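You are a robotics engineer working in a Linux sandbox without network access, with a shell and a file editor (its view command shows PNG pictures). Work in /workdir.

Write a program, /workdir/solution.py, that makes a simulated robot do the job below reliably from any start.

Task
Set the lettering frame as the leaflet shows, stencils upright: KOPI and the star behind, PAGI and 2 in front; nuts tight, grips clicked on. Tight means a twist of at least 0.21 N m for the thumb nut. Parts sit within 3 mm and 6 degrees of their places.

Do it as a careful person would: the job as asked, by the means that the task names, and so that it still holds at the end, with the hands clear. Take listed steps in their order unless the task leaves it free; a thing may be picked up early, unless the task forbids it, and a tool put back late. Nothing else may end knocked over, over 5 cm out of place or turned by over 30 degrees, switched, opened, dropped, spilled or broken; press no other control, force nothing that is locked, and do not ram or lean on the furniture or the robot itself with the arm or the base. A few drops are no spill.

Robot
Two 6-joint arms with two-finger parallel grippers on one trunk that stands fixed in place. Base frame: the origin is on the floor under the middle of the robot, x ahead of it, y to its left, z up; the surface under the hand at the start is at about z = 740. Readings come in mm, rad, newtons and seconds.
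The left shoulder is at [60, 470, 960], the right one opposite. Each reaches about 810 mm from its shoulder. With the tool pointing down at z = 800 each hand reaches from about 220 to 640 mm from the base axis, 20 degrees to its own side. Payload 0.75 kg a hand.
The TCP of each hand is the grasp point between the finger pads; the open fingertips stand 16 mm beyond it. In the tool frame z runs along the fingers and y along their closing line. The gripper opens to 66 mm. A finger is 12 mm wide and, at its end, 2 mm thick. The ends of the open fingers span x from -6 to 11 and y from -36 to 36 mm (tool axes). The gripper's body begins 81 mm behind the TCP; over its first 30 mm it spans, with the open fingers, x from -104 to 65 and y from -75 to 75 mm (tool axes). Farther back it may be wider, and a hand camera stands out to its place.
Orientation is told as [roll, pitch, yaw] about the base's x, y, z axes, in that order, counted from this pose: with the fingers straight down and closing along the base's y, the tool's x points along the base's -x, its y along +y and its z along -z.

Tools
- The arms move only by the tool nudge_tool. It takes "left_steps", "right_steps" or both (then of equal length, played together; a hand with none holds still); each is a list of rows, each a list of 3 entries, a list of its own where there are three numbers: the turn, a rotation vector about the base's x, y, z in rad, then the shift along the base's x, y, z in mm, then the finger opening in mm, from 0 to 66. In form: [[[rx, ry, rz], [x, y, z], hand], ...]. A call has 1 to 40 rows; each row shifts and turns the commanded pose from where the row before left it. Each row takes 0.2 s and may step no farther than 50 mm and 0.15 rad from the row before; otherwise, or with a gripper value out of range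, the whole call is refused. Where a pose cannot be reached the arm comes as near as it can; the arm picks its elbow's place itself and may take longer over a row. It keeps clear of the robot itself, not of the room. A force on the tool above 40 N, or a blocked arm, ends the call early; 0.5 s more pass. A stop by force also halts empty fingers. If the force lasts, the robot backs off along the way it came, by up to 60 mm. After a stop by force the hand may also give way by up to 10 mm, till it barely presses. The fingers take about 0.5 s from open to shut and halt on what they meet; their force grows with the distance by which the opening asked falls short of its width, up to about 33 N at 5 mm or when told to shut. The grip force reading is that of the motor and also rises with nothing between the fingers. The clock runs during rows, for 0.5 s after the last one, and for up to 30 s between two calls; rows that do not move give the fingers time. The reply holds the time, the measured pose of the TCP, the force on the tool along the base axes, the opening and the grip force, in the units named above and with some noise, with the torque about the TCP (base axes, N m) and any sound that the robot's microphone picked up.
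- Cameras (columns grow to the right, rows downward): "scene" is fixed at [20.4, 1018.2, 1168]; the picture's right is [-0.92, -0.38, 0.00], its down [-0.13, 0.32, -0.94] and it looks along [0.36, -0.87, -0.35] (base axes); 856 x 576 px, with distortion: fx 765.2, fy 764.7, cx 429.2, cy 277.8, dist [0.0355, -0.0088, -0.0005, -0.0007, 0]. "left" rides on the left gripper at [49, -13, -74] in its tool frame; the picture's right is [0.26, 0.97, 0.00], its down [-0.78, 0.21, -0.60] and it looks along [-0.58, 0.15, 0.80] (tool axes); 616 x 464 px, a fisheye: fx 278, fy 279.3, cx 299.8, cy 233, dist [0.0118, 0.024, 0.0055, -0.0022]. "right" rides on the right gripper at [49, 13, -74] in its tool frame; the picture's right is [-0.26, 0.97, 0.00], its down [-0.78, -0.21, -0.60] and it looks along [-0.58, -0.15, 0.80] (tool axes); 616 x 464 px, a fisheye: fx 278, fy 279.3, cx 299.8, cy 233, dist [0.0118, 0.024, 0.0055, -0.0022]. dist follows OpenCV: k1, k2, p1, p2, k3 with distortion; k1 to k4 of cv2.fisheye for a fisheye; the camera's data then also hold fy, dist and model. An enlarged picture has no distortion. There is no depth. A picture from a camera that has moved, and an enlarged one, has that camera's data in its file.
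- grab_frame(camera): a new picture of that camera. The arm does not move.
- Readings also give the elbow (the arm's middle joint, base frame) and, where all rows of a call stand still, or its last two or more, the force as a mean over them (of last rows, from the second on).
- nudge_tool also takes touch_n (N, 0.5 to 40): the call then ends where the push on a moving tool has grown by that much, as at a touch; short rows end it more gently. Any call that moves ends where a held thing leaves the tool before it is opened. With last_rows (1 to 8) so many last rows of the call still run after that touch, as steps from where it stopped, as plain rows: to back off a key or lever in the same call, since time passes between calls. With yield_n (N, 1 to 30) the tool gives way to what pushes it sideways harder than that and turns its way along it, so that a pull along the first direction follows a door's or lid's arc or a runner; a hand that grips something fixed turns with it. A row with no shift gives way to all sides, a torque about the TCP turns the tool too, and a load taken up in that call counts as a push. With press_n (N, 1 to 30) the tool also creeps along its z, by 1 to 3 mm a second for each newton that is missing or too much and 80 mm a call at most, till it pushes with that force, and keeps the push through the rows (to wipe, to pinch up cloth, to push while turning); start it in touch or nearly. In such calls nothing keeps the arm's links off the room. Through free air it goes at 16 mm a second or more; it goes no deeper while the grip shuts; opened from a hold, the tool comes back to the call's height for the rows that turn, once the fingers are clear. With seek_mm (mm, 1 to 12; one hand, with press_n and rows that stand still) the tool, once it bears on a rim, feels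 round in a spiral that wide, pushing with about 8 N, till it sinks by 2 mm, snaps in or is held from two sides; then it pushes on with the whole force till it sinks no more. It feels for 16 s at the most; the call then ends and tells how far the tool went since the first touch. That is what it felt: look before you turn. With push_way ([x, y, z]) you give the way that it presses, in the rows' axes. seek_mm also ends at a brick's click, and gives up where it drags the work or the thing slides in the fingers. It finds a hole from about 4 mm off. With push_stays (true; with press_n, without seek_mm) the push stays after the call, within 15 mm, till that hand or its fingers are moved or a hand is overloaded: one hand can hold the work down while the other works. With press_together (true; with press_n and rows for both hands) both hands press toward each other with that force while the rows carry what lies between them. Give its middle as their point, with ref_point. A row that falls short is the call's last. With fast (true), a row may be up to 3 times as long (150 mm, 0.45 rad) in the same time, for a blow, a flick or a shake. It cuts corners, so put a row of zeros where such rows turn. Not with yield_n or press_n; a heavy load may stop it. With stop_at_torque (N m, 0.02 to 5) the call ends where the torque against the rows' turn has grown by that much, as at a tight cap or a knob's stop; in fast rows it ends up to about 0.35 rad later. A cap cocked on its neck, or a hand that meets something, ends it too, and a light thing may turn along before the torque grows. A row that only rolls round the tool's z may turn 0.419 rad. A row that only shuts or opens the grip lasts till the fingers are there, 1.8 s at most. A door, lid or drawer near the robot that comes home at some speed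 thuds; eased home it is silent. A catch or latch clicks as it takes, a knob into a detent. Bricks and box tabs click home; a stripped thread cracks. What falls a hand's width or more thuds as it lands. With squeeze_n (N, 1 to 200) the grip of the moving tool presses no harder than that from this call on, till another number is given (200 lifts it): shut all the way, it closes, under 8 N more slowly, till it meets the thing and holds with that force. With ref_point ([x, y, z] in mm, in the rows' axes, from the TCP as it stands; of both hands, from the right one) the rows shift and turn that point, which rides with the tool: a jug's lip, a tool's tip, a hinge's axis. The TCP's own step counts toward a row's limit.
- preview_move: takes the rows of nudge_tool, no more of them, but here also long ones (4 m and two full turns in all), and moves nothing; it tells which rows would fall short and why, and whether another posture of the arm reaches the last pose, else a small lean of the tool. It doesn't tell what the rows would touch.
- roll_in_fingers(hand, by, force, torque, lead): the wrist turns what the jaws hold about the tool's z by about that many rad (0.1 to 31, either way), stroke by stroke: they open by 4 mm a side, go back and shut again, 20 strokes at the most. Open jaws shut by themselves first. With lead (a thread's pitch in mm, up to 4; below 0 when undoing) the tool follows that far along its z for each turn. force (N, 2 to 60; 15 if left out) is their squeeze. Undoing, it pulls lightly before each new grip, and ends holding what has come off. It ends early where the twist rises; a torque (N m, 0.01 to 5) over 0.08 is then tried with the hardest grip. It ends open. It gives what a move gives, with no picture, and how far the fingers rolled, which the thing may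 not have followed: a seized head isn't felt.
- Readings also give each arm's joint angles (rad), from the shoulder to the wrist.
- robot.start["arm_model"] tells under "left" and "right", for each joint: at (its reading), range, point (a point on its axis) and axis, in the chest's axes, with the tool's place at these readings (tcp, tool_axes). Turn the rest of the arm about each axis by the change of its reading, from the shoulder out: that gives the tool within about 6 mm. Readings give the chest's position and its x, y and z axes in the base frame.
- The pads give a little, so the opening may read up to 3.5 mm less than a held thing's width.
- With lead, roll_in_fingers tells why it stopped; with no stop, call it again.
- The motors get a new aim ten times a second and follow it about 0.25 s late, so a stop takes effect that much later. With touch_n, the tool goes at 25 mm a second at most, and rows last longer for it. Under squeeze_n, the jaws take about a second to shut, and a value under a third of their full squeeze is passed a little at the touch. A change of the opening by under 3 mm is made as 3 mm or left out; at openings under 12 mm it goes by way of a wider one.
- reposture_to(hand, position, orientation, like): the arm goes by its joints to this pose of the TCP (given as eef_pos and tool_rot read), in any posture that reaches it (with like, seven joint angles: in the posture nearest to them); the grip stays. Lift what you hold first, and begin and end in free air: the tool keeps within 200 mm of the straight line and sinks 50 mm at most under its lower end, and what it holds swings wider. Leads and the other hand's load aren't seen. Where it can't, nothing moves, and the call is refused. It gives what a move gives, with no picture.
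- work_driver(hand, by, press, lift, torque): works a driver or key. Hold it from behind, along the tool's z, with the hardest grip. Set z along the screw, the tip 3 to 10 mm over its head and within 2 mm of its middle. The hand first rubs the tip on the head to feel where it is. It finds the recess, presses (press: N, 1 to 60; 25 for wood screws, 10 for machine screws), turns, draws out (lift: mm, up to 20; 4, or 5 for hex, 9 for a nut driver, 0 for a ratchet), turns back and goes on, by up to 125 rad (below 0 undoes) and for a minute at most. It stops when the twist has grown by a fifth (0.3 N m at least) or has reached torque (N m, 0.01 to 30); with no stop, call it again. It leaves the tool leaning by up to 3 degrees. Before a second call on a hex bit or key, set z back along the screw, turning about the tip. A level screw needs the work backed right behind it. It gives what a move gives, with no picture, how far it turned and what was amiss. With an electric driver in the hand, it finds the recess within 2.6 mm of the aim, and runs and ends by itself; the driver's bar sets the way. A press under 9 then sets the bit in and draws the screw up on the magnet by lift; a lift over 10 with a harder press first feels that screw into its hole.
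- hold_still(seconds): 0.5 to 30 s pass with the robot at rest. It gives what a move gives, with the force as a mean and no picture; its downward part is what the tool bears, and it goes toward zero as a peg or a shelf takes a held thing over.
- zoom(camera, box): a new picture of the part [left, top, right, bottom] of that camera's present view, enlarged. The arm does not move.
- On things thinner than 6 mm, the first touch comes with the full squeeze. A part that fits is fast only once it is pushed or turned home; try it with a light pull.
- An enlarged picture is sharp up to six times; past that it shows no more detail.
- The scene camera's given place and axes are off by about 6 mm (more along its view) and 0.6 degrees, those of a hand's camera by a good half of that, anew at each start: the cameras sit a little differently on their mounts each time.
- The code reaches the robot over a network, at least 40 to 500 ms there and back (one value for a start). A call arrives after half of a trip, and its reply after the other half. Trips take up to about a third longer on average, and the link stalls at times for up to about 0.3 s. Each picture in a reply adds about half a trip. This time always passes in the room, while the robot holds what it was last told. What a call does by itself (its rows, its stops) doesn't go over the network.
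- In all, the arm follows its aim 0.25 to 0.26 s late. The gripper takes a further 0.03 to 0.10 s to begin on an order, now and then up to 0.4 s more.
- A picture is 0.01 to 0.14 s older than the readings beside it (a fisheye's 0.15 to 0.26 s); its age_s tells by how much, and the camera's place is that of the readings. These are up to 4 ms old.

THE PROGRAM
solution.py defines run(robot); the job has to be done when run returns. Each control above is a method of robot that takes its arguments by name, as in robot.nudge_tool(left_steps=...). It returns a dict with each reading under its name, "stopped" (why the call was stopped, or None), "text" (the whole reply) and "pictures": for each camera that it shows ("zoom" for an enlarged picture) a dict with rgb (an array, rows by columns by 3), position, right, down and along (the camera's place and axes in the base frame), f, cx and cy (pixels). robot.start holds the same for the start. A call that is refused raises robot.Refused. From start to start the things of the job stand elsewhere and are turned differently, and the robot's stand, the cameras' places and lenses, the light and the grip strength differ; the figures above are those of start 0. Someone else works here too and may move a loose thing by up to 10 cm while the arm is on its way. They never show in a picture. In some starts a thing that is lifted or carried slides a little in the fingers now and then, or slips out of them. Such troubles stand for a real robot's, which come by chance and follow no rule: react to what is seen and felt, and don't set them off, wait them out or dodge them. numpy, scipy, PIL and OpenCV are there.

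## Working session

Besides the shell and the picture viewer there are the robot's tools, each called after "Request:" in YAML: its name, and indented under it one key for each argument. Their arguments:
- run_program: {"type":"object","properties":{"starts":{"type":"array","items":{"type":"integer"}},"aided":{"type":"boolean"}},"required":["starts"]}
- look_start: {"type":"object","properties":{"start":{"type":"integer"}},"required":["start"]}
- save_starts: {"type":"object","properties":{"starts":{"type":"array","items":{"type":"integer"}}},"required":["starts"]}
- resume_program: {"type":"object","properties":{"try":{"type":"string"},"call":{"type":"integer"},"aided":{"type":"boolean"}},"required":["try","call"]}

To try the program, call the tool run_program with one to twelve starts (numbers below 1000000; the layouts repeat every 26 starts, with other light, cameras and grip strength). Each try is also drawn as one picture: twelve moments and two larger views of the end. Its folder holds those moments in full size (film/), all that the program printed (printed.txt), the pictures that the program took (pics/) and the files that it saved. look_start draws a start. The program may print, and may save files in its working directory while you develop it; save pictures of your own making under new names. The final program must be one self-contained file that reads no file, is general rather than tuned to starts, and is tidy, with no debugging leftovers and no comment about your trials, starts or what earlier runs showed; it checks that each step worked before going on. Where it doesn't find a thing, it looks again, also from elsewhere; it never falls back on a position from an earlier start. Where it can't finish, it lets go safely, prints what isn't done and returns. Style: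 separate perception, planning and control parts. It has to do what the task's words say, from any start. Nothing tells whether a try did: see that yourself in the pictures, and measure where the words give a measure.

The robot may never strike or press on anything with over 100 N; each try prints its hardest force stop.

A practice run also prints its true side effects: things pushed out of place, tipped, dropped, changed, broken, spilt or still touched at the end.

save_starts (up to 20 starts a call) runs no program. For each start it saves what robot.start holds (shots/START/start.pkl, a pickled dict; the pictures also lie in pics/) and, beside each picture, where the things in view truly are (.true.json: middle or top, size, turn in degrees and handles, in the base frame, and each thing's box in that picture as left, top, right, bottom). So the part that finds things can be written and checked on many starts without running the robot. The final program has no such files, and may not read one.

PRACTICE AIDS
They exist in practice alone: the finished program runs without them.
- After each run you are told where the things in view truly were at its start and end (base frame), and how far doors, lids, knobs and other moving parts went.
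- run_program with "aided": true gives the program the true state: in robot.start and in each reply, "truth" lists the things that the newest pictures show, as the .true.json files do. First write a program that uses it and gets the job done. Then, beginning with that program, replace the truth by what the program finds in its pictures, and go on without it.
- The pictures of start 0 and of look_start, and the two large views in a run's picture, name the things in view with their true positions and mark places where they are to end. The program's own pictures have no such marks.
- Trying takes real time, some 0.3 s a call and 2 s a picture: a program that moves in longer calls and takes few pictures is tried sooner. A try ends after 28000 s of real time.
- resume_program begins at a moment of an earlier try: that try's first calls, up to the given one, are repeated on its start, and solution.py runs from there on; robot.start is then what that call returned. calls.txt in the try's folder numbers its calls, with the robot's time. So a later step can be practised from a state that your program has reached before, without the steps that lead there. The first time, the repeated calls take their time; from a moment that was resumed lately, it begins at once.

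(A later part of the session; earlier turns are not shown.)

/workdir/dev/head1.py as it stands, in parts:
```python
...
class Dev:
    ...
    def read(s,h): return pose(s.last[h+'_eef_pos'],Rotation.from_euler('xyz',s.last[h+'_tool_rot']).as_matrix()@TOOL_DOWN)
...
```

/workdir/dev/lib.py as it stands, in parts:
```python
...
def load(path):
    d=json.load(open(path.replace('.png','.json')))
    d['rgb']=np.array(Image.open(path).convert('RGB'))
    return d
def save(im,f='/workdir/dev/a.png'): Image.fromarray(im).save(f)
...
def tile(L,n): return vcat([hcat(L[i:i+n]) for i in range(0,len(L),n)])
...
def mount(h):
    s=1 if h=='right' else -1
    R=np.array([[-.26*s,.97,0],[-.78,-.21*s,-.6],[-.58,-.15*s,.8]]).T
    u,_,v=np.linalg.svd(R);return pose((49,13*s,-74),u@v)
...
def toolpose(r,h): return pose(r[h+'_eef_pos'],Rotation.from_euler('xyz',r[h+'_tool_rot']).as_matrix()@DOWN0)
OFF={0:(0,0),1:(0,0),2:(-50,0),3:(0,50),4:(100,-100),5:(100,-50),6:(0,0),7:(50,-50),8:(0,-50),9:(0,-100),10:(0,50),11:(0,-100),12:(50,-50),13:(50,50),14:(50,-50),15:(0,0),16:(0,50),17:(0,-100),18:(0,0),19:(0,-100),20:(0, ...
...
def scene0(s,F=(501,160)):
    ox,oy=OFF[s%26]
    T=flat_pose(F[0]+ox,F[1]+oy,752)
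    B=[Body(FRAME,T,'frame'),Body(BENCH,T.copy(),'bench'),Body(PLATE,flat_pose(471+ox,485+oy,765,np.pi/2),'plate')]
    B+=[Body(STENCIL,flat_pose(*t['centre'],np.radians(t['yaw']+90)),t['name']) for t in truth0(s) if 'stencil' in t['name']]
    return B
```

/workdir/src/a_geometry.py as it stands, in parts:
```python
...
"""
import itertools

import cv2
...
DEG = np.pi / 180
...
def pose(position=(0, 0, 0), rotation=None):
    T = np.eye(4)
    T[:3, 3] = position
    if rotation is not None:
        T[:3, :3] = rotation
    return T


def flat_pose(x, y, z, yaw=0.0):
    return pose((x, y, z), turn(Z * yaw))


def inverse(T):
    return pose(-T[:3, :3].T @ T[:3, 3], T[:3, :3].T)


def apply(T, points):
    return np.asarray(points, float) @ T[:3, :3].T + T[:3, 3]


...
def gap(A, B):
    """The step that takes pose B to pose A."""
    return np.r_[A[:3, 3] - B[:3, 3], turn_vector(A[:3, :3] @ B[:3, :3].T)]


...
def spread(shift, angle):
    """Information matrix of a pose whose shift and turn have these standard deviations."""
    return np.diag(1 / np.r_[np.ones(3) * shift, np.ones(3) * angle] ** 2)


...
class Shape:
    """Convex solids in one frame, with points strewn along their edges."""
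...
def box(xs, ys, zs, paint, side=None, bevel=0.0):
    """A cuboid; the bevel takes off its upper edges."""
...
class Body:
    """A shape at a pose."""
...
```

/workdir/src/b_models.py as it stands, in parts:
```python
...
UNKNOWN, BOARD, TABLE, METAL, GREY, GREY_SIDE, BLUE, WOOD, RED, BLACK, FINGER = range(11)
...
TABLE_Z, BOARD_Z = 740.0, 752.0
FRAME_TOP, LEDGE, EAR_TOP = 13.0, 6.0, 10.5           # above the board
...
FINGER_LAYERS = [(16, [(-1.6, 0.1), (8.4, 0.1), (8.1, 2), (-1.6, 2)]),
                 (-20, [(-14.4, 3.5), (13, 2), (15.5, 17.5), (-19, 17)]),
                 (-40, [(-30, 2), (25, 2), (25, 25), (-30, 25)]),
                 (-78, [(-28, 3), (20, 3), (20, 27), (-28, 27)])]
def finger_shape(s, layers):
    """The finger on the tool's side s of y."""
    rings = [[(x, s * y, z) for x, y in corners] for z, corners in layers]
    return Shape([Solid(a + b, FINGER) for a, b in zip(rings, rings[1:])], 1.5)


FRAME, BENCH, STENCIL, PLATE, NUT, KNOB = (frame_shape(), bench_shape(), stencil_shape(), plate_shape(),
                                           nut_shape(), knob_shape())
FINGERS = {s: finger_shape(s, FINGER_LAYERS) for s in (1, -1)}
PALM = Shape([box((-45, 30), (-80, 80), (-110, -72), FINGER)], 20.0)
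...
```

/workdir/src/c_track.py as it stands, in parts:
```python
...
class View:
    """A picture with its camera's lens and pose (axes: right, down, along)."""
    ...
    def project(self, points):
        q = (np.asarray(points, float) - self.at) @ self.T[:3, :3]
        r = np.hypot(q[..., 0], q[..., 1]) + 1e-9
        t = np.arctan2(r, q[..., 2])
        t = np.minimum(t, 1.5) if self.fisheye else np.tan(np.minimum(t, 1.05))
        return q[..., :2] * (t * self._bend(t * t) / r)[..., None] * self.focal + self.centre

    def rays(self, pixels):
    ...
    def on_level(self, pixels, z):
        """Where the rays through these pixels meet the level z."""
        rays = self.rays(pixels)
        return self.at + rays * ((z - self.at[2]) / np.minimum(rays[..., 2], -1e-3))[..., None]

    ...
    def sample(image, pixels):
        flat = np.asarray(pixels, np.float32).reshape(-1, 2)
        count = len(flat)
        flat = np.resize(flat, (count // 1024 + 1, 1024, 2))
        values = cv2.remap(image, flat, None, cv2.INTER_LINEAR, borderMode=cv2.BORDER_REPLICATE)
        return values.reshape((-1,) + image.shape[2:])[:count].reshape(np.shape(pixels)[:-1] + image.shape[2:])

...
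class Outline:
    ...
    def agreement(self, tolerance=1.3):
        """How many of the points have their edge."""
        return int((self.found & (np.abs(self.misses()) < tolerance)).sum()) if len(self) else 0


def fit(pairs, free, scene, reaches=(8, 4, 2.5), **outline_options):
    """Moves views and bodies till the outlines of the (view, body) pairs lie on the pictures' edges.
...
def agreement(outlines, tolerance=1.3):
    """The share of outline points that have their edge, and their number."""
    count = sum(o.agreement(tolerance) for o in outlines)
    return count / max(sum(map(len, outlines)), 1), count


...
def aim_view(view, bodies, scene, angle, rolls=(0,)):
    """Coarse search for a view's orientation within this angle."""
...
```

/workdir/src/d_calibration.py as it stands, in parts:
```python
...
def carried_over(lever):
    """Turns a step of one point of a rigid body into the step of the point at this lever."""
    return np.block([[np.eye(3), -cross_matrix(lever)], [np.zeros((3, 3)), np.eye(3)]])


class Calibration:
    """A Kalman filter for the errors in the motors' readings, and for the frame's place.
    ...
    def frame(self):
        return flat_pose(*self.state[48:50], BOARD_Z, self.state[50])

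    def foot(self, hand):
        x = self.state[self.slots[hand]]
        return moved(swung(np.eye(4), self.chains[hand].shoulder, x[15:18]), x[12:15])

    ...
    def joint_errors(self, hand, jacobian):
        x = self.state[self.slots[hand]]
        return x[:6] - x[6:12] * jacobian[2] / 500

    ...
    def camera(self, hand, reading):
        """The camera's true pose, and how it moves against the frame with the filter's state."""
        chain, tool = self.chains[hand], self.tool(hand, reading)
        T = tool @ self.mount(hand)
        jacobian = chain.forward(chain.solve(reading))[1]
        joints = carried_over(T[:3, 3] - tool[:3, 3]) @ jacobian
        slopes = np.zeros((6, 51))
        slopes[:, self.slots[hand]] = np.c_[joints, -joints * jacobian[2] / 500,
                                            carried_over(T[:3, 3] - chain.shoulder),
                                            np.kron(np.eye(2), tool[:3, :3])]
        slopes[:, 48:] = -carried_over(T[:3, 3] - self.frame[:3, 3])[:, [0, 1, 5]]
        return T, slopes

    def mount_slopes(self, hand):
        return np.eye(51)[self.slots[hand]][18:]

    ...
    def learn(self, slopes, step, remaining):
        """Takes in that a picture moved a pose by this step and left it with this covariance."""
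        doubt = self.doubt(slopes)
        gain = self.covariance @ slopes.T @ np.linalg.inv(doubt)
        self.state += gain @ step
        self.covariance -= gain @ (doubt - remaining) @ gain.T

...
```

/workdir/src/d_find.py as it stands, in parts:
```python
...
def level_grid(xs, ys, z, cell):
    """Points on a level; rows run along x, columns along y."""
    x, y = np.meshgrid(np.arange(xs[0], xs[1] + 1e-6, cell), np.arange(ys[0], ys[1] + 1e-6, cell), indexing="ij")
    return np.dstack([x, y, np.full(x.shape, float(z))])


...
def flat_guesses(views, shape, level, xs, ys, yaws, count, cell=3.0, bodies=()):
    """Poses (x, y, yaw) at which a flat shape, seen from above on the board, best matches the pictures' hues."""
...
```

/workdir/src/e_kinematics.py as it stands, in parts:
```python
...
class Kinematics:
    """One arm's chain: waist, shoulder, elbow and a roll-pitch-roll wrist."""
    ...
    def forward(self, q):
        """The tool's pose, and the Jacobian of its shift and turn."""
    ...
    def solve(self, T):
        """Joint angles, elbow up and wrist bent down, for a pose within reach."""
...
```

```bash
cd /workdir && python3 - <<'E'
p='src/b_models.py';s=open(p).read()
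a=s.index('FINGERS = {')
s=s[:a]+'''FINGERTIPS = {s: finger_shape(s, FINGER_LAYERS[:2]) for s in (1, -1)}
FINGER_ROOTS = {s: finger_shape(s, FINGER_LAYERS[1:]) for s in (1, -1)}
PALM = Shape([box((-45, 30), (-80, 80), (-110, -72), FINGER)], 20.0)


def hand_bodies(tool, opening):
    """What a hand's camera sees of the hand; the two fingertips come first."""
    return [Body(shapes[s], tool @ pose((0, s * opening / 2, 0)))
            for shapes in (FINGERTIPS, FINGER_ROOTS) for s in (1, -1)] + [Body(PALM, tool)]
'''
open(p,'w').write(s)
p='src/a_geometry.py';s=open(p).read()
s=s.replace('import itertools\n','import copy\nimport itertools\n')
open(p,'w').write(s)
E
cat > src/d_sight.py <<'E'


# =====================================================================================
# Perception: the hands' cameras
# =====================================================================================

class Scene:
    """What is known of the things on the bench."""

    def __init__(self):
        self.frame, self.bench = Body(FRAME, np.eye(4), "frame"), Body(BENCH, np.eye(4), "bench")
        self.parts = []

    def put_frame(self, T):
        self.frame.T = self.bench.T = T

    @property
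    def fixtures(self):
        return [self.frame, self.bench]

    @property
    def bodies(self):
        return self.fixtures + self.parts


class Sight:
    """Turns the hands' pictures into views whose poses are known against the frame."""

    def __init__(self, calibration, scene):
        self.calibration, self.scene = calibration, scene

    def view(self, picture, hand, opening):
        view = View(picture)
        view.side, view.opening = hand, opening
        view.reading = view.told @ inverse(self.calibration.told_mounts[hand])
        self.predict(view)
        return view

    def predict(self, view):
        """Puts the view where the calibration expects it."""
        view.T, slopes = self.calibration.camera(view.side, view.reading)
        view.carried = hand_bodies(inverse(self.calibration.mount(view.side)), view.opening)
        return slopes

    def tool(self, view):
        return view.T @ inverse(self.calibration.mount(view.side))

    def find_frame(self, view):
        """Tries the likeliest places of the frame in a view; True if one of them holds."""
        for guess in flat_guesses([view], FRAME, BOARD_Z + FRAME_TOP, (250, 800), (-400, 600),
                                  np.arange(-30, 31, 5) * DEG, 3):
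            self.calibration.state[48:] = guess
            self.scene.put_frame(self.calibration.frame)
            if self.localise(view):
                return True
        return False

    def localise(self, view, learn=True):
        """Fits a view to the frame and the bench and lets the calibration learn from it."""
        scene, calibration = self.scene, self.calibration
        slopes = self.predict(view)
        expected, doubt = view.T, calibration.doubt(slopes)
        information = np.linalg.inv(doubt)
        vague = np.sqrt((np.diag(doubt)[3:] + np.diag(doubt)[:3] / 250 ** 2).max())
        reaches = (4, 2.5)
        if vague > 0.5 * DEG:
            angle = min(2.5 * vague, 9 * DEG)
            aim_view(view, scene.fixtures, scene.bodies, angle, np.linspace(-angle, angle, 5) / 2)
            reaches = (8, 5, 5, 4, 2.5)
        outlines, (remaining,) = fit([(view, body) for body in scene.fixtures], [(view, expected, information)],
                                     scene.bodies, reaches)
        view.share, count = agreement(outlines)
        step = gap(view.T, expected)
        view.step, view.count, view.chi, view.outlines = step, count, step @ information @ step, outlines
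        if view.share < 0.55 or count < 80 or step @ information @ step > 60:
            view.T = expected
            return False
        if learn:
            calibration.learn(slopes, step, remaining)
            view.T = calibration.frame @ inverse(scene.frame.T) @ view.T
            scene.put_frame(calibration.frame)
        return True

    def fit_mount(self, view):
        """Learns the camera's place on the hand from the outline of the empty fingers."""
        calibration, probe = self.calibration, copy.copy(view)
        probe.T = expected = calibration.mount(view.side)
        probe.carried, hand = [], hand_bodies(np.eye(4), view.opening)
        slopes = calibration.mount_slopes(view.side)
        doubt = calibration.doubt(slopes)
        reaches = (22, 14, 8, 4, 2.5) if np.trace(doubt[:3, :3]) > 4 else (5, 3, 2.5)
        outlines, (remaining,) = fit([(probe, tip) for tip in hand[:2]], [(probe, expected, np.linalg.inv(doubt))],
                                     hand, reaches, behind=METAL)
        view.mshare=[agreement([outline])[0] for outline in outlines]
        if min(agreement([outline])[0] for outline in outlines) > 0.7:
            calibration.learn(slopes, gap(probe.T, expected), remaining)
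E
cat >> dev/lib.py <<'E'
def rig0(st):
    ch={h:Kinematics(st['arm_model'][h],np.array(st['chest position'])) for h in HANDS}
    M={h:inverse(toolpose(st,h))@View(st['pictures'][h]).told for h in HANDS}
    cal=Calibration(ch,M);sc=Scene();return cal,sc,Sight(cal,sc)
E
cat > dev/t2.py <<'E'
exec(open('/workdir/dev/lib.py').read())
ref=pickle.load(open('dev/mounts.pkl','rb'))
for run,s in (('007_start7',7),('007_start4',4)):
    st=pickle.load(open(f'shots/{s}/start.pkl','rb'));ox,oy=OFF[s]
    cal,sc,si=rig0(st)
    v=si.view(st['pictures']['left'],'left',66);t=time.time();print(si.find_frame(v),cal.state[48:]-(501+ox,160+oy,0),v.share,v.count,time.time()-t);si.fit_mount(v)
    v=si.view(st['pictures']['right'],'right',66);si.fit_mount(v)
    for e in pickle.load(open(f'runs/{run}/log.pkl','rb')):
        if 'pic' not in e or 'model' not in e['pic']: continue
        h=e['h'];t=time.time();v=si.view(e['pic'],h,e['read'][h+'_opening']);si.fit_mount(v);ok=si.localise(v)
        M=[m for a,b,m in ref if a==s and b==h][0]
        st_=v.step.copy();st_[:3]+=np.cross(st_[3:],si.tool(v)[:3,3]-v.at)
        print(h[0],int(ok),'%.2f %4d chi %4.0f'%(v.share,v.count,v.chi),st_[:3].round(1),(st_[3:]/DEG).round(1),'F',(cal.state[48:]-(501+ox,160+oy,0)).round(1)[:2],'M',gap(cal.mount(h),M)[:3].round(1),np.round(v.mshare,2),round(time.time()-t,2))
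E
python3 dev/t2.py
```

```text
True [-13.99   9.25   0.02] 0.9528619528619529 283 0.39876365661621094
l 1 0.93  219 chi    9 [-8.5  6.7 -2.1] [ 0.2 -0.2 -0.7] F [-6.1 10.8] M [ 0.1 -0.   0. ] [0.9  0.95] 0.14
l 1 0.59  140 chi   12 [1.3 1.2 0.4] [ 0.1 -0.3  0.1] F [ 7.5 27.2] M [ 0.  -0.1 -0. ] [0.92 0.83] 0.04
l 1 0.95  250 chi    3 [-0.7  0.5 -0.7] [ 0.  -0.1  0. ] F [10.9 30.8] M [ 0.1 -0.2  0. ] [0.9  0.85] 0.04
l 1 0.85  124 chi    1 [ 1.   0.  -0.2] [ 0.1 -0.1  0. ] F [15.3 36. ] M [ 0.1 -0.1  0.1] [0.92 0.87] 0.04
l 1 0.96  219 chi    5 [ 0.5  0.4 -0.2] [ 0.1 -0.3  0.1] F [14.1 34.6] M [ 0.  -0.2  0.1] [0.83 0.95] 0.04
l 1 0.96  217 chi    3 [ 0.1  0.4 -0.3] [ 0.1 -0.1 -0. ] F [14.2 34.8] M [-0.  -0.2  0.1] [0.8  0.95] 0.04
l 1 0.96  179 chi    6 [-1.3  0.6 -0.2] [-0.  0.  0.] F [14.8 32.6] M [ 0.  -0.3  0.1] [0.78 1.  ] 0.04
l 1 0.84  210 chi    5 [ 0.8  0.  -0.1] [-0.  -0.2 -0. ] F [13.8 31.5] M [ 0.  -0.3  0.1] [0.97 0.88] 0.04
l 1 0.83  129 chi    4 [-0.1 -0.8  0.2] [-0.3 -0.  -0.1] F [14.3 32. ] M [ 0.  -0.2  0.1] [1.   0.92] 0.04
l 1 0.86  138 chi    2 [ 0.1 -0.5  0.3] [-0.1 -0.1 -0.2] F [13.8 31.2] M [ 0.  -0.2  0.1] [1.   0.86] 0.04
l 1 0.96  242 chi    3 [ 0.3  0.4 -0.3] [ 0.1 -0.1  0.1] F [14.3 31.9] M [-0.  -0.1  0.1] [0.8  0.85] 0.04
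l 1 0.94  169 chi   10 [ 0.7  0.9 -0.3] [ 0.2 -0.2  0.1] F [20.6 39.8] M [-0.  -0.2  0. ] [1.   0.89] 0.04
l 1 0.95  148 chi    9 [ 1.   0.7 -0.1] [ 0.1 -0.2  0. ] F [26.6 47. ] M [-0.  -0.2  0.1] [0.75 0.93] 0.04
l 1 0.95  139 chi   13 [ 1.3  0.2 -0.1] [-0.  -0.2  0. ] F [29.1 50. ] M [-0.  -0.2  0.1] [0.76 0.93] 0.04
l 1 0.96  123 chi   13 [ 1.4 -0.1  0.3] [-0.  -0.3  0.1] F [27.1 46.9] M [-0.  -0.2  0.1] [0.97 1.  ] 0.04
l 1 0.97  211 chi    7 [ 0.8 -0.4 -0.2] [-0.1 -0.1 -0.1] F [27.6 48.5] M [-0.  -0.2  0.1] [1.   0.98] 0.05
l 1 0.96  273 chi   14 [ 1.1 -0.9  0.5] [-0.1 -0.2 -0.1] F [24.8 43.9] M [-0.  -0.1  0.1] [0.92 0.98] 0.05
l 1 0.96  270 chi    2 [ 0.3 -0.3 -0.1] [-0.1 -0.  -0. ] F [24.3 43.1] M [-0.  -0.1  0.1] [0.85 1.  ] 0.05
l 1 0.96  241 chi    7 [ 0.7  0.2 -0.1] [ 0.1 -0.2  0.2] F [23.5 41.6] M [-0.  -0.2  0.1] [1.  0.9] 0.05
l 1 0.98  182 chi    5 [ 0.6 -0.1 -0.2] [-0.1 -0.1 -0.1] F [21.9 39.5] M [-0.  -0.1  0.1] [1.   0.76] 0.05
l 1 0.97  239 chi    3 [ 0.4  0.3 -0.2] [ 0.  -0.   0.1] F [21.5 39.1] M [-0.  -0.1  0.1] [0.8 1. ] 0.05
l 1 0.98  234 chi    1 [ 0.2  0.2 -0.2] [ 0.  -0.   0.1] F [21.4 38.8] M [-0.  -0.1  0.1] [0.85 0.97] 0.05
l 1 0.99  157 chi    4 [ 0.7 -0.1 -0.1] [-0.1 -0.1 -0. ] F [22.5 40.4] M [-0.  -0.1  0.1] [0.93 0.96] 0.04
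l 1 0.94  265 chi    5 [ 0.2 -0.7  0.1] [-0.2 -0.  -0.1] F [21.4 38.6] M [-0.  -0.1  0.1] [0.95 0.85] 0.05
l 1 0.94  223 chi    9 [0.9 0.1 0.2] [ 0.  -0.3  0.1] F [21.9 39.1] M [-0.  -0.1  0.1] [0.97 0.9 ] 0.05
l 1 0.95  228 chi    3 [ 0.6  0.2 -0. ] [ 0.1 -0.1  0. ] F [22.2 39.5] M [-0.  -0.1  0.1] [0.98 0.95] 0.05
l 1 0.85  117 chi    2 [0.4 0.3 0. ] [ 0.1 -0.1  0.1] F [22.4 39.6] M [-0.  -0.2  0.1] [0.93 0.78] 0.05
l 1 0.89  148 chi    6 [ 0.7 -0.3  0.4] [-0.1 -0.2 -0. ] F [22.6 40.2] M [-0.  -0.1  0.1] [0.9  0.85] 0.05
l 1 0.96  266 chi    2 [ 0.1 -0.2 -0.3] [-0.   0.  -0.1] F [22.8 40.5] M [-0.  -0.1  0.1] [0.9  0.97] 0.05
l 1 0.96  263 chi    5 [ 0.1 -0.7 -0.3] [-0.1  0.  -0.1] F [23.2 41.2] M [-0.  -0.1  0.1] [0.9  0.95] 0.05
r 0 0.33   24 chi    3 [25.2  1.7  1.9] [-0.6 -2.8  2. ] F [23.2 41.2] M [ 0.2 -0.3 -0. ] [0.98 0.93] 0.11
r 0 0.32   24 chi    3 [25.2  1.3  2. ] [-0.7 -2.8  1.9] F [23.2 41.2] M [ 0.2 -0.3 -0. ] [0.98 0.98] 0.11
r 0 0.45   32 chi    5 [ 9.4 35.6 10. ] [ 0.9 -1.1  6.5] F [23.2 41.2] M [ 0.2 -0.2 -0. ] [1.   0.87] 0.08
r 0 0.58   28 chi    2 [13.1  7.  25.3] [-0.7 -3.5  2.5] F [23.2 41.2] M [ 0.2 -0.2 -0. ] [1. 1.] 0.08
r 1 0.86  102 chi   21 [53.1 42.3  4.2] [ 1.2 -0.3  3.9] F [-0.4 18.7] M [ 0.2 -0.2  0. ] [1.   0.72] 0.13
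r 1 0.85   86 chi    5 [ 1.5 -1.   0. ] [-0.  -0.1 -0.1] F [-0.9 21.7] M [ 0.2 -0.3  0. ] [0.98 0.8 ] 0.04
r 0 0.88   78 chi    5 [-0.2 -2.5 -0.6] [0.1 0.8 1.2] F [-0.9 21.7] M [ 0.2 -0.2  0. ] [0.93 0.89] 0.1
r 0 0.80   48 chi    4 [-1.7 -1.6 -1.5] [0.2 0.7 0.9] F [-0.9 21.7] M [ 0.2 -0.2  0. ] [0.92 1.  ] 0.09
r 1 0.93   88 chi    4 [ 0.6  1.4 -0.3] [0.1 0.3 1.2] F [-3.8 20.6] M [ 0.2 -0.1  0.1] [0.93 1.  ] 0.08
r 1 0.93   91 chi    1 [ 0.4 -0.1 -0. ] [-0.  -0.   0.1] F [-4.2 20.4] M [ 0.2 -0.1  0.1] [0.93 1.  ] 0.04
r 1 0.93  137 chi    4 [ 0.2 -2.5 -1.4] [-0.1  0.1  0. ] F [-6.3 19.7] M [ 0.2 -0.1  0. ] [0.97 1.  ] 0.05
r 1 0.89  118 chi    1 [ 0.1 -0.1 -0.1] [-0.  -0.1  0.1] F [-6.4 20.2] M [ 0.2 -0.1  0. ] [1.   0.89] 0.05
r 0 0.88   68 chi    0 [ 0.3 -0.2  0.1] [-0.  -0.1 -0. ] F [-6.4 20.3] M [ 0.2 -0.1  0. ] [0.97 1.  ] 0.05
r 0 0.89   74 chi    0 [ 0.2 -0.   0.1] [ 0. -0. -0.] F [-6.4 20.3] M [ 0.2 -0.1  0. ] [0.92 0.9 ] 0.05
r 0 0.70   71 chi    1 [-0.1  0.2  0.1] [0.1 0.  0. ] F [-6.4 20.3] M [ 0.2 -0.1  0. ] [1. 1.] 0.05
r 0 0.84   76 chi    1 [ 0.4 -0.   0. ] [ 0.  -0.  -0.1] F [-6.4 20.3] M [ 0.2 -0.1  0.1] [1.   0.93] 0.04
r 1 1.00  279 chi    1 [-0.1 -0.3 -0.1] [-0.   0.1  0.1] F [-6.6 20.6] M [ 0.1 -0.1  0.1] [0.82 0.98] 0.05
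r 1 1.00  277 chi    1 [-0.1 -0.1 -0.1] [-0.   0.   0.1] F [-6.7 20.7] M [ 0.1 -0.1  0.1] [0.84 0.97] 0.04
r 1 0.92  136 chi    0 [ 0.3  0.1 -0. ] [-0. -0. -0.] F [-6.6 20.8] M [ 0.1 -0.1  0.1] [0.98 0.98] 0.04
True [ 1.98 -1.28  0.01] 0.8776978417266187 244 0.4007718563079834
l 1 0.95  193 chi    4 [-5.8  2.6  1.3] [ 0.1  0.3 -0.2] F [ 0.9 -2.8] M [-0.1  0.1  0.1] [0.8  0.75] 0.12
l 1 0.70  143 chi   11 [1.3 0.5 0.8] [-0.  -0.3  0. ] F [8.5 7.4] M [-0.1 -0.1  0.2] [0.82 0.72] 0.04
l 1 0.98  241 chi    2 [ 0.1 -0.4 -0.6] [ 0.1  0.2 -0.1] F [7.6 8.2] M [-0.   0.2  0.1] [0.93 0.97] 0.04
l 1 0.88  137 chi    5 [0.1 0.7 0.8] [-0.2 -0.2  0.5] F [8.  6.6] M [-0.   0.4  0.1] [1.  0.6] 0.04
l 1 0.97  272 chi    5 [0.8 0.2 0.2] [ 0.1 -0.2  0. ] F [10.4 10.3] M [-0.   0.3  0. ] [0.98 0.79] 0.05
l 1 0.96  257 chi    8 [0.8 0.5 0.2] [ 0.2 -0.1 -0. ] F [12.1 12.7] M [-0.   0.3 -0. ] [0.98 0.8 ] 0.04
l 1 0.89  156 chi    1 [-0.   0.2 -0.2] [-0.1  0.  -0.1] F [12.9 13.3] M [-0.1  0.3 -0. ] [0.93 1.  ] 0.04
l 1 0.96  260 chi    2 [ 0.4 -0.4 -0.2] [-0.  0. -0.] F [12.5 13.1] M [-0.1  0.3 -0. ] [0.95 0.75] 0.04
l 1 0.96  239 chi    6 [-0.4 -0.5  0.8] [-0.2  0.  -0.1] F [11.  10.8] M [-0.1  0.3  0. ] [0.89 0.9 ] 0.04
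l 1 0.98  241 chi    1 [-0.2 -0.2 -0.1] [-0.   0.1 -0.1] F [11.8 12.1] M [-0.1  0.3  0. ] [0.97 0.92] 0.04
l 1 0.98  215 chi    2 [ 0.3 -0.3 -0. ] [-0.1  0.   0.1] F [10.9 10.8] M [-0.   0.3 -0. ] [0.75 0.88] 0.04
l 1 0.95  268 chi    1 [ 0.  -0.5 -0.1] [-0. -0. -0.] F [9.6 8.8] M [-0.   0.3 -0. ] [0.97 0.82] 0.04
l 1 0.93  169 chi    1 [0.1 0.2 0.1] [ 0. -0.  0.] F [10.   9.2] M [-0.   0.3 -0. ] [1.   0.82] 0.04
l 1 0.95  161 chi    2 [ 0.3 -0.   0.4] [-0.  -0.1  0.1] F [10.3  9.8] M [-0.   0.3  0. ] [1.   0.89] 0.04
l 1 0.78  104 chi   18 [ 1.7 -0.2  1.4] [-0.1 -0.2  0.2] F [10.2  7.6] M [-0.   0.2  0. ] [1.   0.96] 0.04
l 1 0.98  287 chi    1 [-0.2 -0.1 -0.3] [-0.   0.1  0. ] F [10.2  7.6] M [-0.   0.2  0.1] [0.93 0.74] 0.04
l 1 0.99  215 chi   10 [ 1.  -0.3  0.5] [-0.1 -0.2  0. ] F [10.7  7.6] M [-0.   0.2  0.1] [0.9  0.51] 0.04
l 1 0.99  221 chi    0 [ 0.2 -0.1 -0. ] [-0.  0.  0.] F [10.9  7.7] M [-0.   0.2  0.1] [0.89 0.49] 0.04
l 1 0.93  235 chi    1 [-0.3  0.1 -0.1] [0.1 0.1 0. ] F [10.7  7.4] M [-0.1  0.2  0.1] [0.95 0.47] 0.04
l 1 0.99  220 chi    2 [ 0.1  0.2 -0.2] [ 0.2  0.  -0. ] F [10.7  7.4] M [-0.1  0.2  0.1] [1.  0.8] 0.04
l 1 0.92  191 chi    2 [-0.1  0.4  0.2] [ 0. -0.  0.] F [9.3 5. ] M [-0.   0.2  0. ] [0.87 0.92] 0.04
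l 1 0.91  187 chi    3 [-0.3 -0.1  0.6] [-0.1 -0.  -0.1] F [7.5 2.5] M [-0.   0.2  0. ] [0.9 0.9] 0.04
l 1 0.99  188 chi    2 [ 0.2 -0.3 -0. ] [-0.1  0.   0.1] F [8.4 3.8] M [-0.   0.2  0. ] [0.9  0.93] 0.04
l 1 0.99  219 chi    1 [-0.1  0.1  0. ] [0.1 0.  0. ] F [8.3 3.6] M [-0.   0.2  0. ] [0.93 0.62] 0.04
l 1 1.00  150 chi    2 [-0.4  0.2 -0.3] [0.1 0.1 0. ] F [7.9 2.8] M [-0.   0.2  0. ] [1.   0.89] 0.04
l 1 1.00  142 chi    1 [ 0.1 -0.1  0.2] [-0.  -0.1 -0. ] F [7.7 2.5] M [-0.   0.2  0. ] [0.98 0.9 ] 0.04
l 1 0.97  309 chi    6 [ 0.6 -0.3  0.6] [-0.1 -0.1 -0. ] F [9.6 4.7] M [-0.   0.1  0. ] [0.9  0.72] 0.05
l 1 0.94  223 chi    1 [-0.1  0.   0.2] [-0. -0.  0.] F [9.7 4.8] M [-0.   0.1  0. ] [0.97 0.85] 0.04
l 1 0.99  201 chi    1 [0.2 0.2 0.2] [ 0.  -0.1  0.1] F [10.1  5.3] M [-0.   0.1  0. ] [0.9 0.8] 0.04
l 1 0.99  209 chi    1 [ 0.   0.2 -0. ] [-0.  -0.   0.1] F [10.4  5.7] M [-0.   0.1  0. ] [0.89 0.79] 0.04
r 1 0.95  264 chi    1 [10.2  5.8 -2.2] [-1.4 -2.   1.7] F [ 4.9 -1.3] M [ 0.2 -0.1  0. ] [0.9  0.92] 0.16
r 1 0.95  263 chi    4 [0.6 0.1 0.6] [ 0.1 -0.2 -0. ] F [ 5.4 -1.1] M [ 0.2 -0.2  0.1] [0.8  0.93] 0.04
r 0 0.75   62 chi    2 [-1.3  0.3 -1.9] [0.2 0.5 0.5] F [ 5.4 -1. ] M [ 0.2 -0.2 -0. ] [0.9 0.7] 0.08
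r 1 0.87  136 chi    4 [-1.5 -0.6 -2.6] [-0.1  0.6  0.4] F [ 4.7 -2.1] M [ 0.  -0.1 -0. ] [0.97 0.97] 0.1
r 1 0.88   85 chi    0 [-0.1 -0.  -0.1] [-0.  0.  0.] F [ 4.8 -2.2] M [ 0.1 -0.1 -0.1] [1. 1.] 0.04
r 1 0.92   87 chi    0 [0.1 0.3 0.1] [ 0. -0.  0.] F [ 4.6 -2.3] M [ 0.  -0.1 -0.1] [1. 1.] 0.04
r 1 0.87   90 chi    4 [0.5 0.8 0.2] [ 0.2 -0.1  0.2] F [ 4.3 -2. ] M [ 0.1 -0.1 -0.1] [0.94 1.  ] 0.03
r 0 0.88   56 chi    1 [-0.1 -0.1 -0.2] [-0.   0.1  0.1] F [ 4.3 -2. ] M [ 0.  -0.1 -0.1] [0.95 1.  ] 0.03
r 1 0.96  219 chi    4 [-0.5 -0.5 -1.1] [-0.2  0.2 -0. ] F [ 4.2 -1.8] M [-0. -0. -0.] [1.   0.92] 0.04
r 1 0.94  244 chi    2 [-0.4 -0.1 -0.6] [-0.   0.1  0. ] F [ 4.1 -1.9] M [-0. -0. -0.] [0.98 0.93] 0.04
r 0 0.89   72 chi    2 [-0.1  0.4  0.2] [0.2 0.  0. ] F [ 4.1 -1.9] M [-0. -0. -0.] [0.83 0.95] 0.04
r 1 0.89  180 chi    2 [ 0.3 -0.5 -0.2] [-0.1 -0.1 -0.1] F [ 4.1 -1.8] M [-0. -0. -0.] [0.79 0.95] 0.04
r 0 0.69   45 chi    0 [0.1 0.  0.1] [ 0. -0. -0.] F [ 4.1 -1.8] M [-0. -0. -0.] [0.97 1.  ] 0.04
r 0 0.68   40 chi    0 [ 0.1  0.  -0. ] [ 0. -0. -0.] F [ 4.1 -1.8] M [-0. -0. -0.] [0.97 0.98] 0.04
r 0 0.68   21 chi    1 [ 0.3  0.2 -0. ] [ 0.1 -0.1  0. ] F [ 4.1 -1.8] M [-0. -0. -0.] [1.   0.92] 0.03
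r 0 0.79   49 chi    1 [ 0.5  0.1 -0. ] [ 0.  -0.1 -0. ] F [ 4.1 -1.8] M [ 0. -0. -0.] [0.98 1.  ] 0.04
r 0 0.78   73 chi    3 [ 0.7 -0.1  0.8] [ 0.  -0.1 -0.1] F [ 4.1 -1.8] M [ 0. -0. -0.] [1.   0.95] 0.04
r 0 0.83   78 chi    3 [0.7 0.1 0.7] [ 0.1 -0.1 -0.1] F [ 4.1 -1.8] M [ 0. -0. -0.] [1.   0.97] 0.04
r 1 0.87  116 chi    1 [-0.1 -0.2 -0.3] [-0.1  0.  -0. ] F [ 4.1 -1.8] M [ 0. -0. -0.] [0.98 1.  ] 0.04
```

```bash
cd /workdir && python3 - <<'E'
p='src/d_calibration.py';s=open(p).read()
s=s.replace('''        jacobian = chain.forward(chain.solve(reading))[1]
        joints = carried_over(T[:3, 3] - tool[:3, 3]) @ jacobian
        slopes = np.zeros((6, 51))
        slopes[:, self.slots[hand]] = np.c_[joints, -joints * jacobian[2] / 500,
                                            carried_over(T[:3, 3] - chain.shoulder),
''','''        q, foot = chain.solve(reading), self.foot(hand)
        jacobian = chain.forward(q)[1]
        joints = (carried_over(T[:3, 3] - tool[:3, 3]) @ np.kron(np.eye(2), foot[:3, :3])
                  @ chain.forward(q + self.joint_errors(hand, jacobian))[1])
        slopes = np.zeros((6, 51))
        slopes[:, self.slots[hand]] = np.c_[joints, -joints * jacobian[2] / 500,
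                                            carried_over(T[:3, 3] - apply(foot, chain.shoulder)),
''')
open(p,'w').write(s)
p='src/d_sight.py';s=open(p).read()
a=s.index('    def find_frame');b=s.index('    def fit_mount')
s=s[:a]+'''    def find_frame(self, view):
        """Localises a view of a hand that is not yet calibrated; True if the frame was found."""
        for x, y, yaw in flat_guesses([view], FRAME, BOARD_Z + FRAME_TOP, (250, 800), (-400, 600),
                                      np.arange(-30, 31, 5) * DEG, 3):
            if not self.found:
                self.calibration.state[48:] = x, y, yaw
                self.scene.put_frame(self.calibration.frame)
            if self.localise(view, self.scene.frame.T @ inverse(flat_pose(x, y, BOARD_Z, yaw))):
                self.found = True
                return True
        return False

    def localise(self, view, hint=np.eye(4)):
        """Fits a view to the frame and the bench and lets the calibration learn from it."""
        scene, calibration = self.scene, self.calibration
        slopes = self.predict(view)
        expected, doubt = view.T, calibration.doubt(slopes)
        information = np.linalg.inv(doubt)
        vague = np.sqrt((np.diag(doubt)[3:] + np.diag(doubt)[:3] / 250 ** 2).max())
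        view.T = hint @ expected
        reaches, least_share, least_count = (4, 2.5), 0.55, 30
        if vague > 0.5 * DEG:
            angle = min(2.5 * vague, 8 * DEG)
            aim_view(view, scene.fixtures, scene.bodies, angle, np.linspace(-angle, angle, 5) / 2)
            reaches, least_share, least_count = (8, 5, 5, 4, 2.5), 0.65, 150 if vague > 2 * DEG else 60
        outlines, (remaining,) = fit([(view, body) for body in scene.fixtures], [(view, expected, information)],
                                     scene.bodies, reaches)
        share, count = agreement(outlines)
        step = gap(view.T, expected)
        view.share, view.step, view.count, view.chi, view.outlines = share, step, count, step @ information @ step, outlines #DEV
        if share < least_share or count < least_count or step @ information @ step > 60:
            view.T = expected
            return False
        calibration.learn(slopes, step, remaining)
        view.T = calibration.frame @ inverse(scene.frame.T) @ view.T
        scene.put_frame(calibration.frame)
        return True

'''+s[b:]
s=s.replace("self.calibration, self.scene = calibration, scene\n","self.calibration, self.scene, self.found = calibration, scene, False\n")
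s=s.replace("for outline in outlines]\n        if min","for outline in outlines] #DEV\n        if min")
open(p,'w').write(s)
E
python3 dev/t2.py | awk 'NR<50' | cut -c1-100
```

```text
True [-13.99   9.25   0.02] 0.9528619528619529 283 0.39998626708984375
l 1 0.92  216 chi    9 [-8.5  6.7 -2. ] [ 0.2 -0.2 -0.7] F [-5.4 11.6] M [ 0. -0.  0.] [0.9  0.95] 0
l 1 0.74  175 chi   19 [1.1 2.1 0.3] [ 0.1 -0.3  0.1] F [10.1 28.3] M [ 0.  -0.1 -0. ] [0.92 0.83] 0
l 1 0.96  252 chi    2 [-0.8  0.1 -0.7] [-0.  -0.1  0. ] F [13.2 31.3] M [ 0.1 -0.2  0. ] [0.9  0.85
l 1 0.84  124 chi    1 [-0.  -0.2 -0.4] [ 0.  -0.  -0.1] F [12.5 30.5] M [ 0.1 -0.1  0.1] [0.92 0.87
l 1 0.96  219 chi    3 [-0.1  0.4 -0.4] [ 0.1 -0.2  0.1] F [13.2 31.6] M [ 0.  -0.3  0.1] [0.83 0.95
l 1 0.96  217 chi    2 [-0.1  0.3 -0.3] [ 0.1 -0.1 -0. ] F [13.9 32.6] M [-0.  -0.2  0.1] [0.8  0.95
l 1 0.96  179 chi    5 [-1.2  0.4 -0.1] [-0.1  0.   0. ] F [18.1 35.9] M [ 0.  -0.3  0.1] [0.78 1.  
l 1 0.85  212 chi    5 [ 0.9 -0.2 -0.1] [-0.1 -0.2 -0. ] F [14.3 30.4] M [ 0.  -0.3  0.1] [0.97 0.88
l 1 0.88  136 chi    4 [ 0.  -0.8  0.2] [-0.3 -0.1 -0.1] F [13.6 29.3] M [ 0.  -0.2  0.1] [1.  0.9] 
l 1 0.88  141 chi    2 [ 0.1 -0.4  0.2] [-0.1 -0.1 -0.1] F [13.3 28.7] M [ 0.  -0.2  0.1] [1.   0.86
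l 1 0.98  246 chi    3 [ 0.3  0.4 -0.3] [ 0.1 -0.1  0.1] F [13.5 29.1] M [-0.  -0.2  0.1] [0.8  0.85
l 1 0.94  169 chi    6 [ 0.5  0.7 -0.3] [ 0.1 -0.2  0.1] F [14.1 29.3] M [-0.  -0.2  0.1] [1.   0.89
l 1 0.97  150 chi    4 [ 0.5  0.6 -0.1] [ 0.1 -0.1 -0. ] F [14.6 29.4] M [-0.  -0.2  0.1] [0.75 0.93
l 1 0.97  140 chi    3 [ 0.5  0.4 -0.1] [ 0.  -0.1  0. ] F [14.9 29.3] M [-0.  -0.1  0.1] [0.76 0.93
l 1 0.97  124 chi    2 [0.2 0.3 0. ] [ 0.1 -0.1  0. ] F [15.4 29.7] M [-0.  -0.2  0.1] [0.97 1.  ] 0
l 1 0.98  216 chi    2 [ 0.   0.  -0.3] [-0.1 -0.1 -0. ] F [15.6 29.9] M [-0.  -0.1  0.1] [1.   0.98
l 1 0.96  274 chi    3 [ 0.5 -0.3  0.3] [-0.1 -0.1 -0. ] F [16.3 30.7] M [-0.  -0.1  0.1] [0.92 0.98
l 1 0.95  269 chi    1 [ 0.1 -0.  -0.1] [-0. -0. -0.] F [16.4 30.9] M [-0.  -0.1  0.1] [0.85 1.  ] 0
l 1 0.97  241 chi    3 [ 0.2  0.3 -0.1] [ 0.1 -0.1  0.2] F [16.4 30.7] M [-0.  -0.2  0.1] [1.  0.9] 
l 1 0.98  181 chi    3 [ 0.3  0.1 -0.4] [-0.  -0.  -0.1] F [16.1 30.3] M [-0.  -0.1  0.1] [1.   0.76
l 1 0.97  238 chi    3 [ 0.1  0.4 -0.2] [ 0.  -0.   0.1] F [15.9 30.2] M [-0.  -0.1  0.1] [0.8 1. ] 
l 1 0.98  234 chi    1 [ 0.   0.3 -0.2] [0.  0.  0.1] F [15.8 30. ] M [-0.  -0.1  0.1] [0.85 0.97] 0
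l 1 0.99  158 chi    1 [ 0.3  0.  -0.1] [-0.1 -0.1 -0. ] F [15.6 29.6] M [-0.  -0.1  0.1] [0.93 0.96
l 1 0.94  266 chi    1 [-0.  -0.3 -0. ] [-0.1 -0.  -0. ] F [15.5 29.4] M [-0.  -0.1  0.1] [0.97 0.85
l 1 0.94  221 chi    4 [0.5 0.1 0.2] [-0.  -0.2  0.1] F [15.4 29.2] M [-0.  -0.1  0.1] [0.97 0.9 ] 0
l 1 0.94  225 chi    1 [0.1 0.3 0. ] [ 0.1 -0.   0. ] F [15.6 29.4] M [-0.  -0.1  0.1] [0.98 0.95] 0
l 1 0.85  117 chi    2 [ 0.3  0.3 -0.1] [ 0.1 -0.1  0.1] F [15.7 29.4] M [-0.  -0.1  0.1] [0.93 0.78
l 1 0.88  147 chi    2 [ 0.3 -0.2  0.4] [-0.  -0.1 -0. ] F [15.4 29.2] M [-0.  -0.1  0.1] [0.9  0.85
l 1 0.96  266 chi    1 [-0.  -0.1 -0.3] [-0.  0. -0.] F [15.3 29.1] M [-0.  -0.1  0.1] [0.9  0.97] 0
l 1 0.96  264 chi    4 [-0.1 -0.5 -0.3] [-0.1  0.  -0.1] F [15.3 29. ] M [-0.  -0.1  0.1] [0.9  0.95
r 0 0.89   99 chi   12 [29.5 26.9  0.2] [0.7 0.4 2.4] F [15.3 29. ] M [ 0.2 -0.3 -0. ] [0.98 0.93] 0
r 0 0.88  100 chi   11 [29.2 26.6  0.1] [0.8 0.4 2.4] F [15.3 29. ] M [ 0.2 -0.3 -0. ] [0.98 0.98] 0
r 0 0.56   39 chi    2 [-0.2 18.   4.4] [1.3 0.1 3.6] F [15.3 29. ] M [ 0.2 -0.2 -0. ] [1.   0.87] 0
r 0 0.54   26 chi    1 [ 7.6  7.4 17.6] [-0.2 -2.4  1.7] F [15.3 29. ] M [ 0.2 -0.2 -0. ] [1. 1.] 0.
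r 0 0.85  102 chi   13 [36.5 28.8  4.2] [ 1.2 -0.3  2.5] F [15.3 29. ] M [ 0.2 -0.2  0. ] [1.   0.72
r 0 0.84   84 chi   14 [36.9 29.1  4. ] [ 1.2 -0.3  2.5] F [15.3 29. ] M [ 0.2 -0.2  0. ] [0.98 0.8 
r 0 0.29   24 chi    1 [ 4.  -7.2  9.5] [-0.8 -0.5 -0.6] F [15.3 29. ] M [ 0.2 -0.2  0.1] [0.93 0.87
r 0 0.38   24 chi    4 [23.6 25.2 10.4] [ 1.6 -4.1  2.8] F [15.3 29. ] M [ 0.2 -0.1  0. ] [0.92 1.  
r 0 0.56   46 chi    4 [11.8 22.8 14.3] [-0.3 -2.1  0.5] F [15.3 29. ] M [ 0.2 -0.1  0. ] [0.93 1.  
r 0 0.57   48 chi    4 [11.7 22.9 14.1] [-0.3 -2.4  0.6] F [15.3 29. ] M [ 0.2 -0.1  0. ] [0.93 1.  
r 0 0.93  137 chi   12 [29.  21.7  1.5] [1.  0.6 2.8] F [15.3 29. ] M [ 0.2 -0.1  0. ] [0.97 1.  ] 0
r 0 0.88  118 chi   14 [33.2 29.7  1. ] [1.2 0.4 3.2] F [15.3 29. ] M [ 0.2 -0.1  0. ] [1.   0.89] 0
r 0 0.54   34 chi    4 [ 23.7 -22.4   3.8] [-1.8 -2.  -0.9] F [15.3 29. ] M [ 0.2 -0.1  0. ] [0.97 1
r 0 0.62   41 chi    4 [ 21.2 -24.6   4.3] [-1.9 -2.3 -0.8] F [15.3 29. ] M [ 0.2 -0.1  0.1] [0.92 0
r 0 0.29   30 chi    2 [ 21.  -13.6   1.4] [-1.3 -0.7 -1. ] F [15.3 29. ] M [ 0.2 -0.1  0.1] [1. 1.]
r 0 0.39   36 chi    1 [5.3 9.6 7.7] [ 0.4 -1.1  0.2] F [15.3 29. ] M [ 0.2 -0.1  0.1] [1.   0.93] 0
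r 1 1.00  280 chi   13 [24.1 23.1  0.6] [0.8 1.  3.5] F [ 0.8 14.5] M [ 0.2 -0.1  0.1] [0.82 0.98] 0
r 1 1.00  278 chi    1 [ 0.3 -0.3 -0.1] [-0. -0.  0.] F [ 0.9 14.9] M [ 0.2 -0.1  0.1] [0.84 0.97] 0
```

```bash
cd /workdir && cat > dev/t3.py <<'E'
exec(open('/workdir/dev/lib.py').read())
ims=[]
for s in range(26):
    st=pickle.load(open(f'shots/{s}/start.pkl','rb'));ox,oy=OFF[s]
    cal,sc,si=rig0(st)
    v=si.view(st['pictures']['left'],'left',66);si.fit_mount(v);ok=si.find_frame(v)
    g=apply(sc.frame.T,level_grid((-280,330),(-300,300),-12,2.5))
    im=v.sample(v.rgb,v.project(g))[::-1,::-1].copy()
    for x in (-226,135,150,200): cv2.line(im,(0,int((330-x)/2.5)),(20,int((330-x)/2.5)),(255,0,0));cv2.line(im,(110,int((330-x)/2.5)),(130,int((330-x)/2.5)),(255,0,0))
    cv2.putText(im,f'{s} {ok} {v.share:.2f} {v.count}',(3,12),0,.4,(255,255,0));ims.append(im)
save(tile(ims,7))
E
python3 dev/t3.py
```

```text
(no output)
```

View /workdir/dev/a.png

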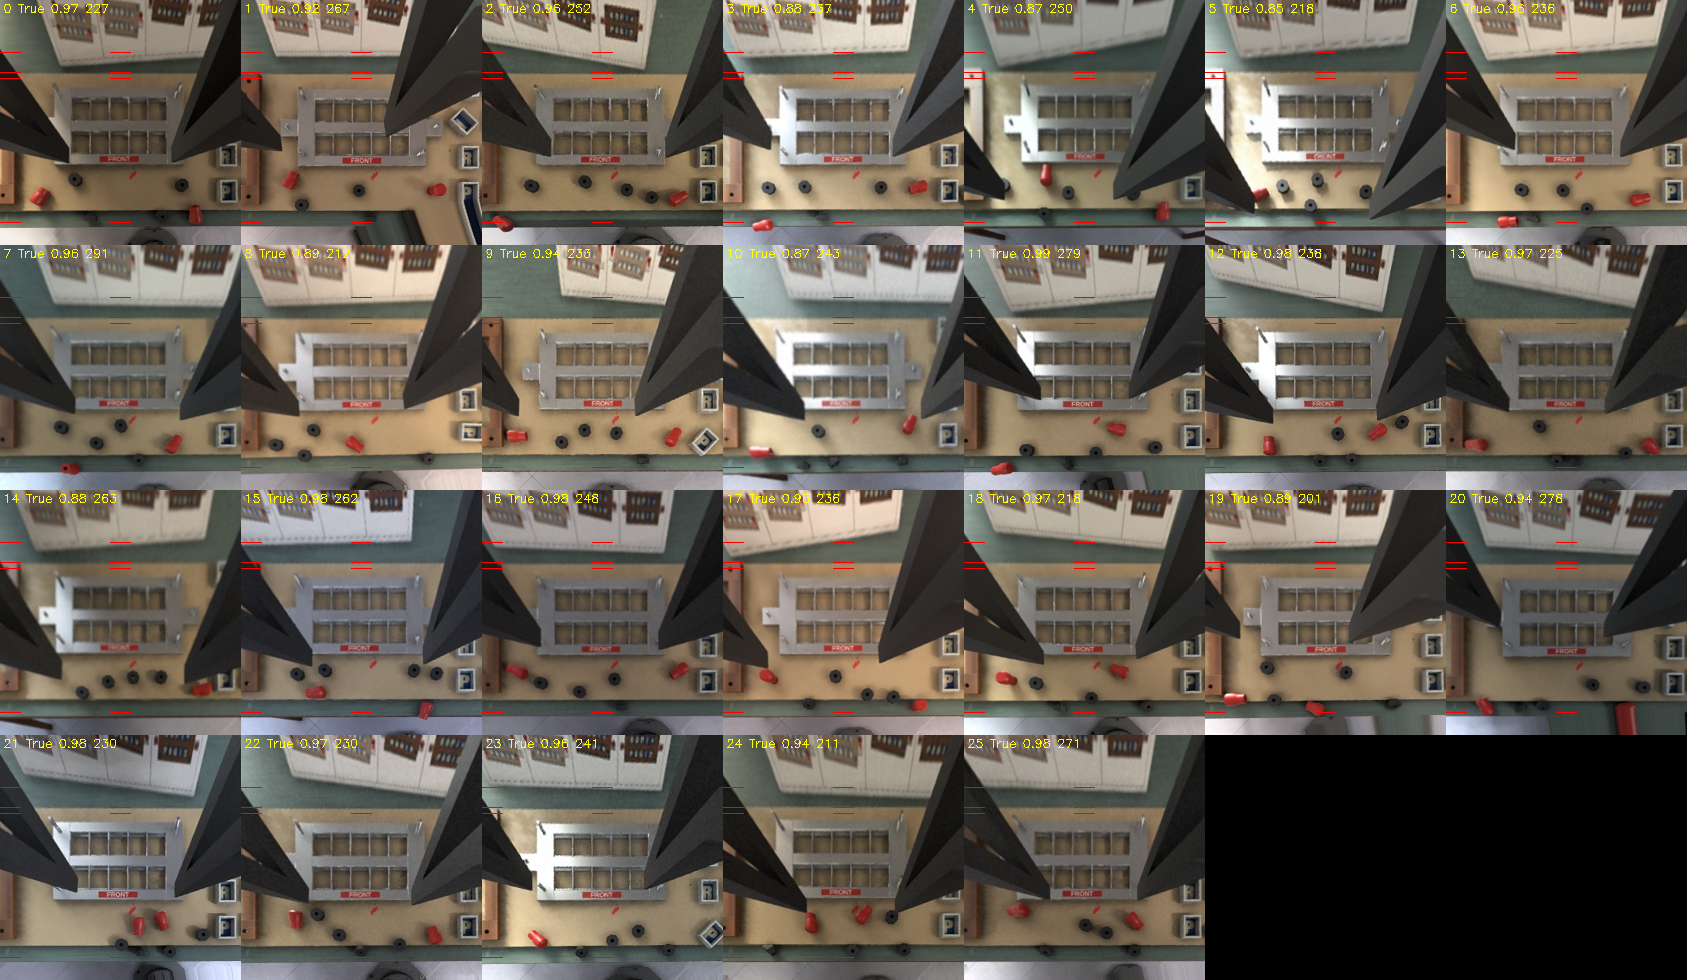

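```bash
cd /workdir && cat > dev/t3.py <<'E'
exec(open('/workdir/dev/lib.py').read())
st=pickle.load(open(f'shots/0/start.pkl','rb'))
cal,sc,si=rig0(st)
v=si.view(st['pictures']['left'],'left',66);si.fit_mount(v);ok=si.find_frame(v)
v.T=flat_pose(501,160,752)@inverse(sc.frame.T)@v.T
w=View(st['pictures']['scene']);B=scene0(0)
fit([(w,b) for b in B],[(w,w.T,spread(6,.6*DEG))],B,(14,8,5,4,2.5))
def tri(L):
    A=np.zeros((3,3));b=np.zeros(3)
    for u,p in L:
        r=u.rays(np.array(p,float));M=np.eye(3)-np.outer(r,r);A+=M;b+=M@u.at
    return np.linalg.solve(A,b)
print(tri([(w,(53,131)),(v,(331,447))]),tri([(w,(182,343)),(v,(348,304))]),tri([(w,(240,96)),(v,(107,411))]))
print(w.on_level(np.array([(453,503),(513,437),(566,499)],float),833),w.on_level(np.array([(453,503)],float),820))
ims=[]
for s in (2,3,14,7,10,20):
    st=pickle.load(open(f'shots/{s}/start.pkl','rb'));ox,oy=OFF[s]
    w=View(st['pictures']['scene']);B=scene0(s)
    fit([(w,b) for b in B],[(w,w.T,spread(6,.6*DEG))],B,(14,8,5,4,2.5))
    im=(255*(w.rgb/255)**.7).astype(np.uint8)
    for x,z,c in ((165,820,(255,0,0)),(165,740,(0,0,255))):
        P=w.project(np.array([(x,y,z) for y in np.linspace(-600,600,40)]))
        for p in P: cv2.circle(im,tuple(map(int,p)),2,c,-1)
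    ims.append(cv2.resize(im,None,fx=.7,fy=.7))
save(tile(ims,3))
E
python3 dev/t3.py
```

```text
[815.17 314.19 995.84] [663.34 308.51 744.21] [ 840.7  -107.71  994.57]
[[177.   601.33 833.  ]
 [162.44 502.68 833.  ]
 [104.68 566.49 833.  ]] [[183.1  584.87 820.  ]]
```

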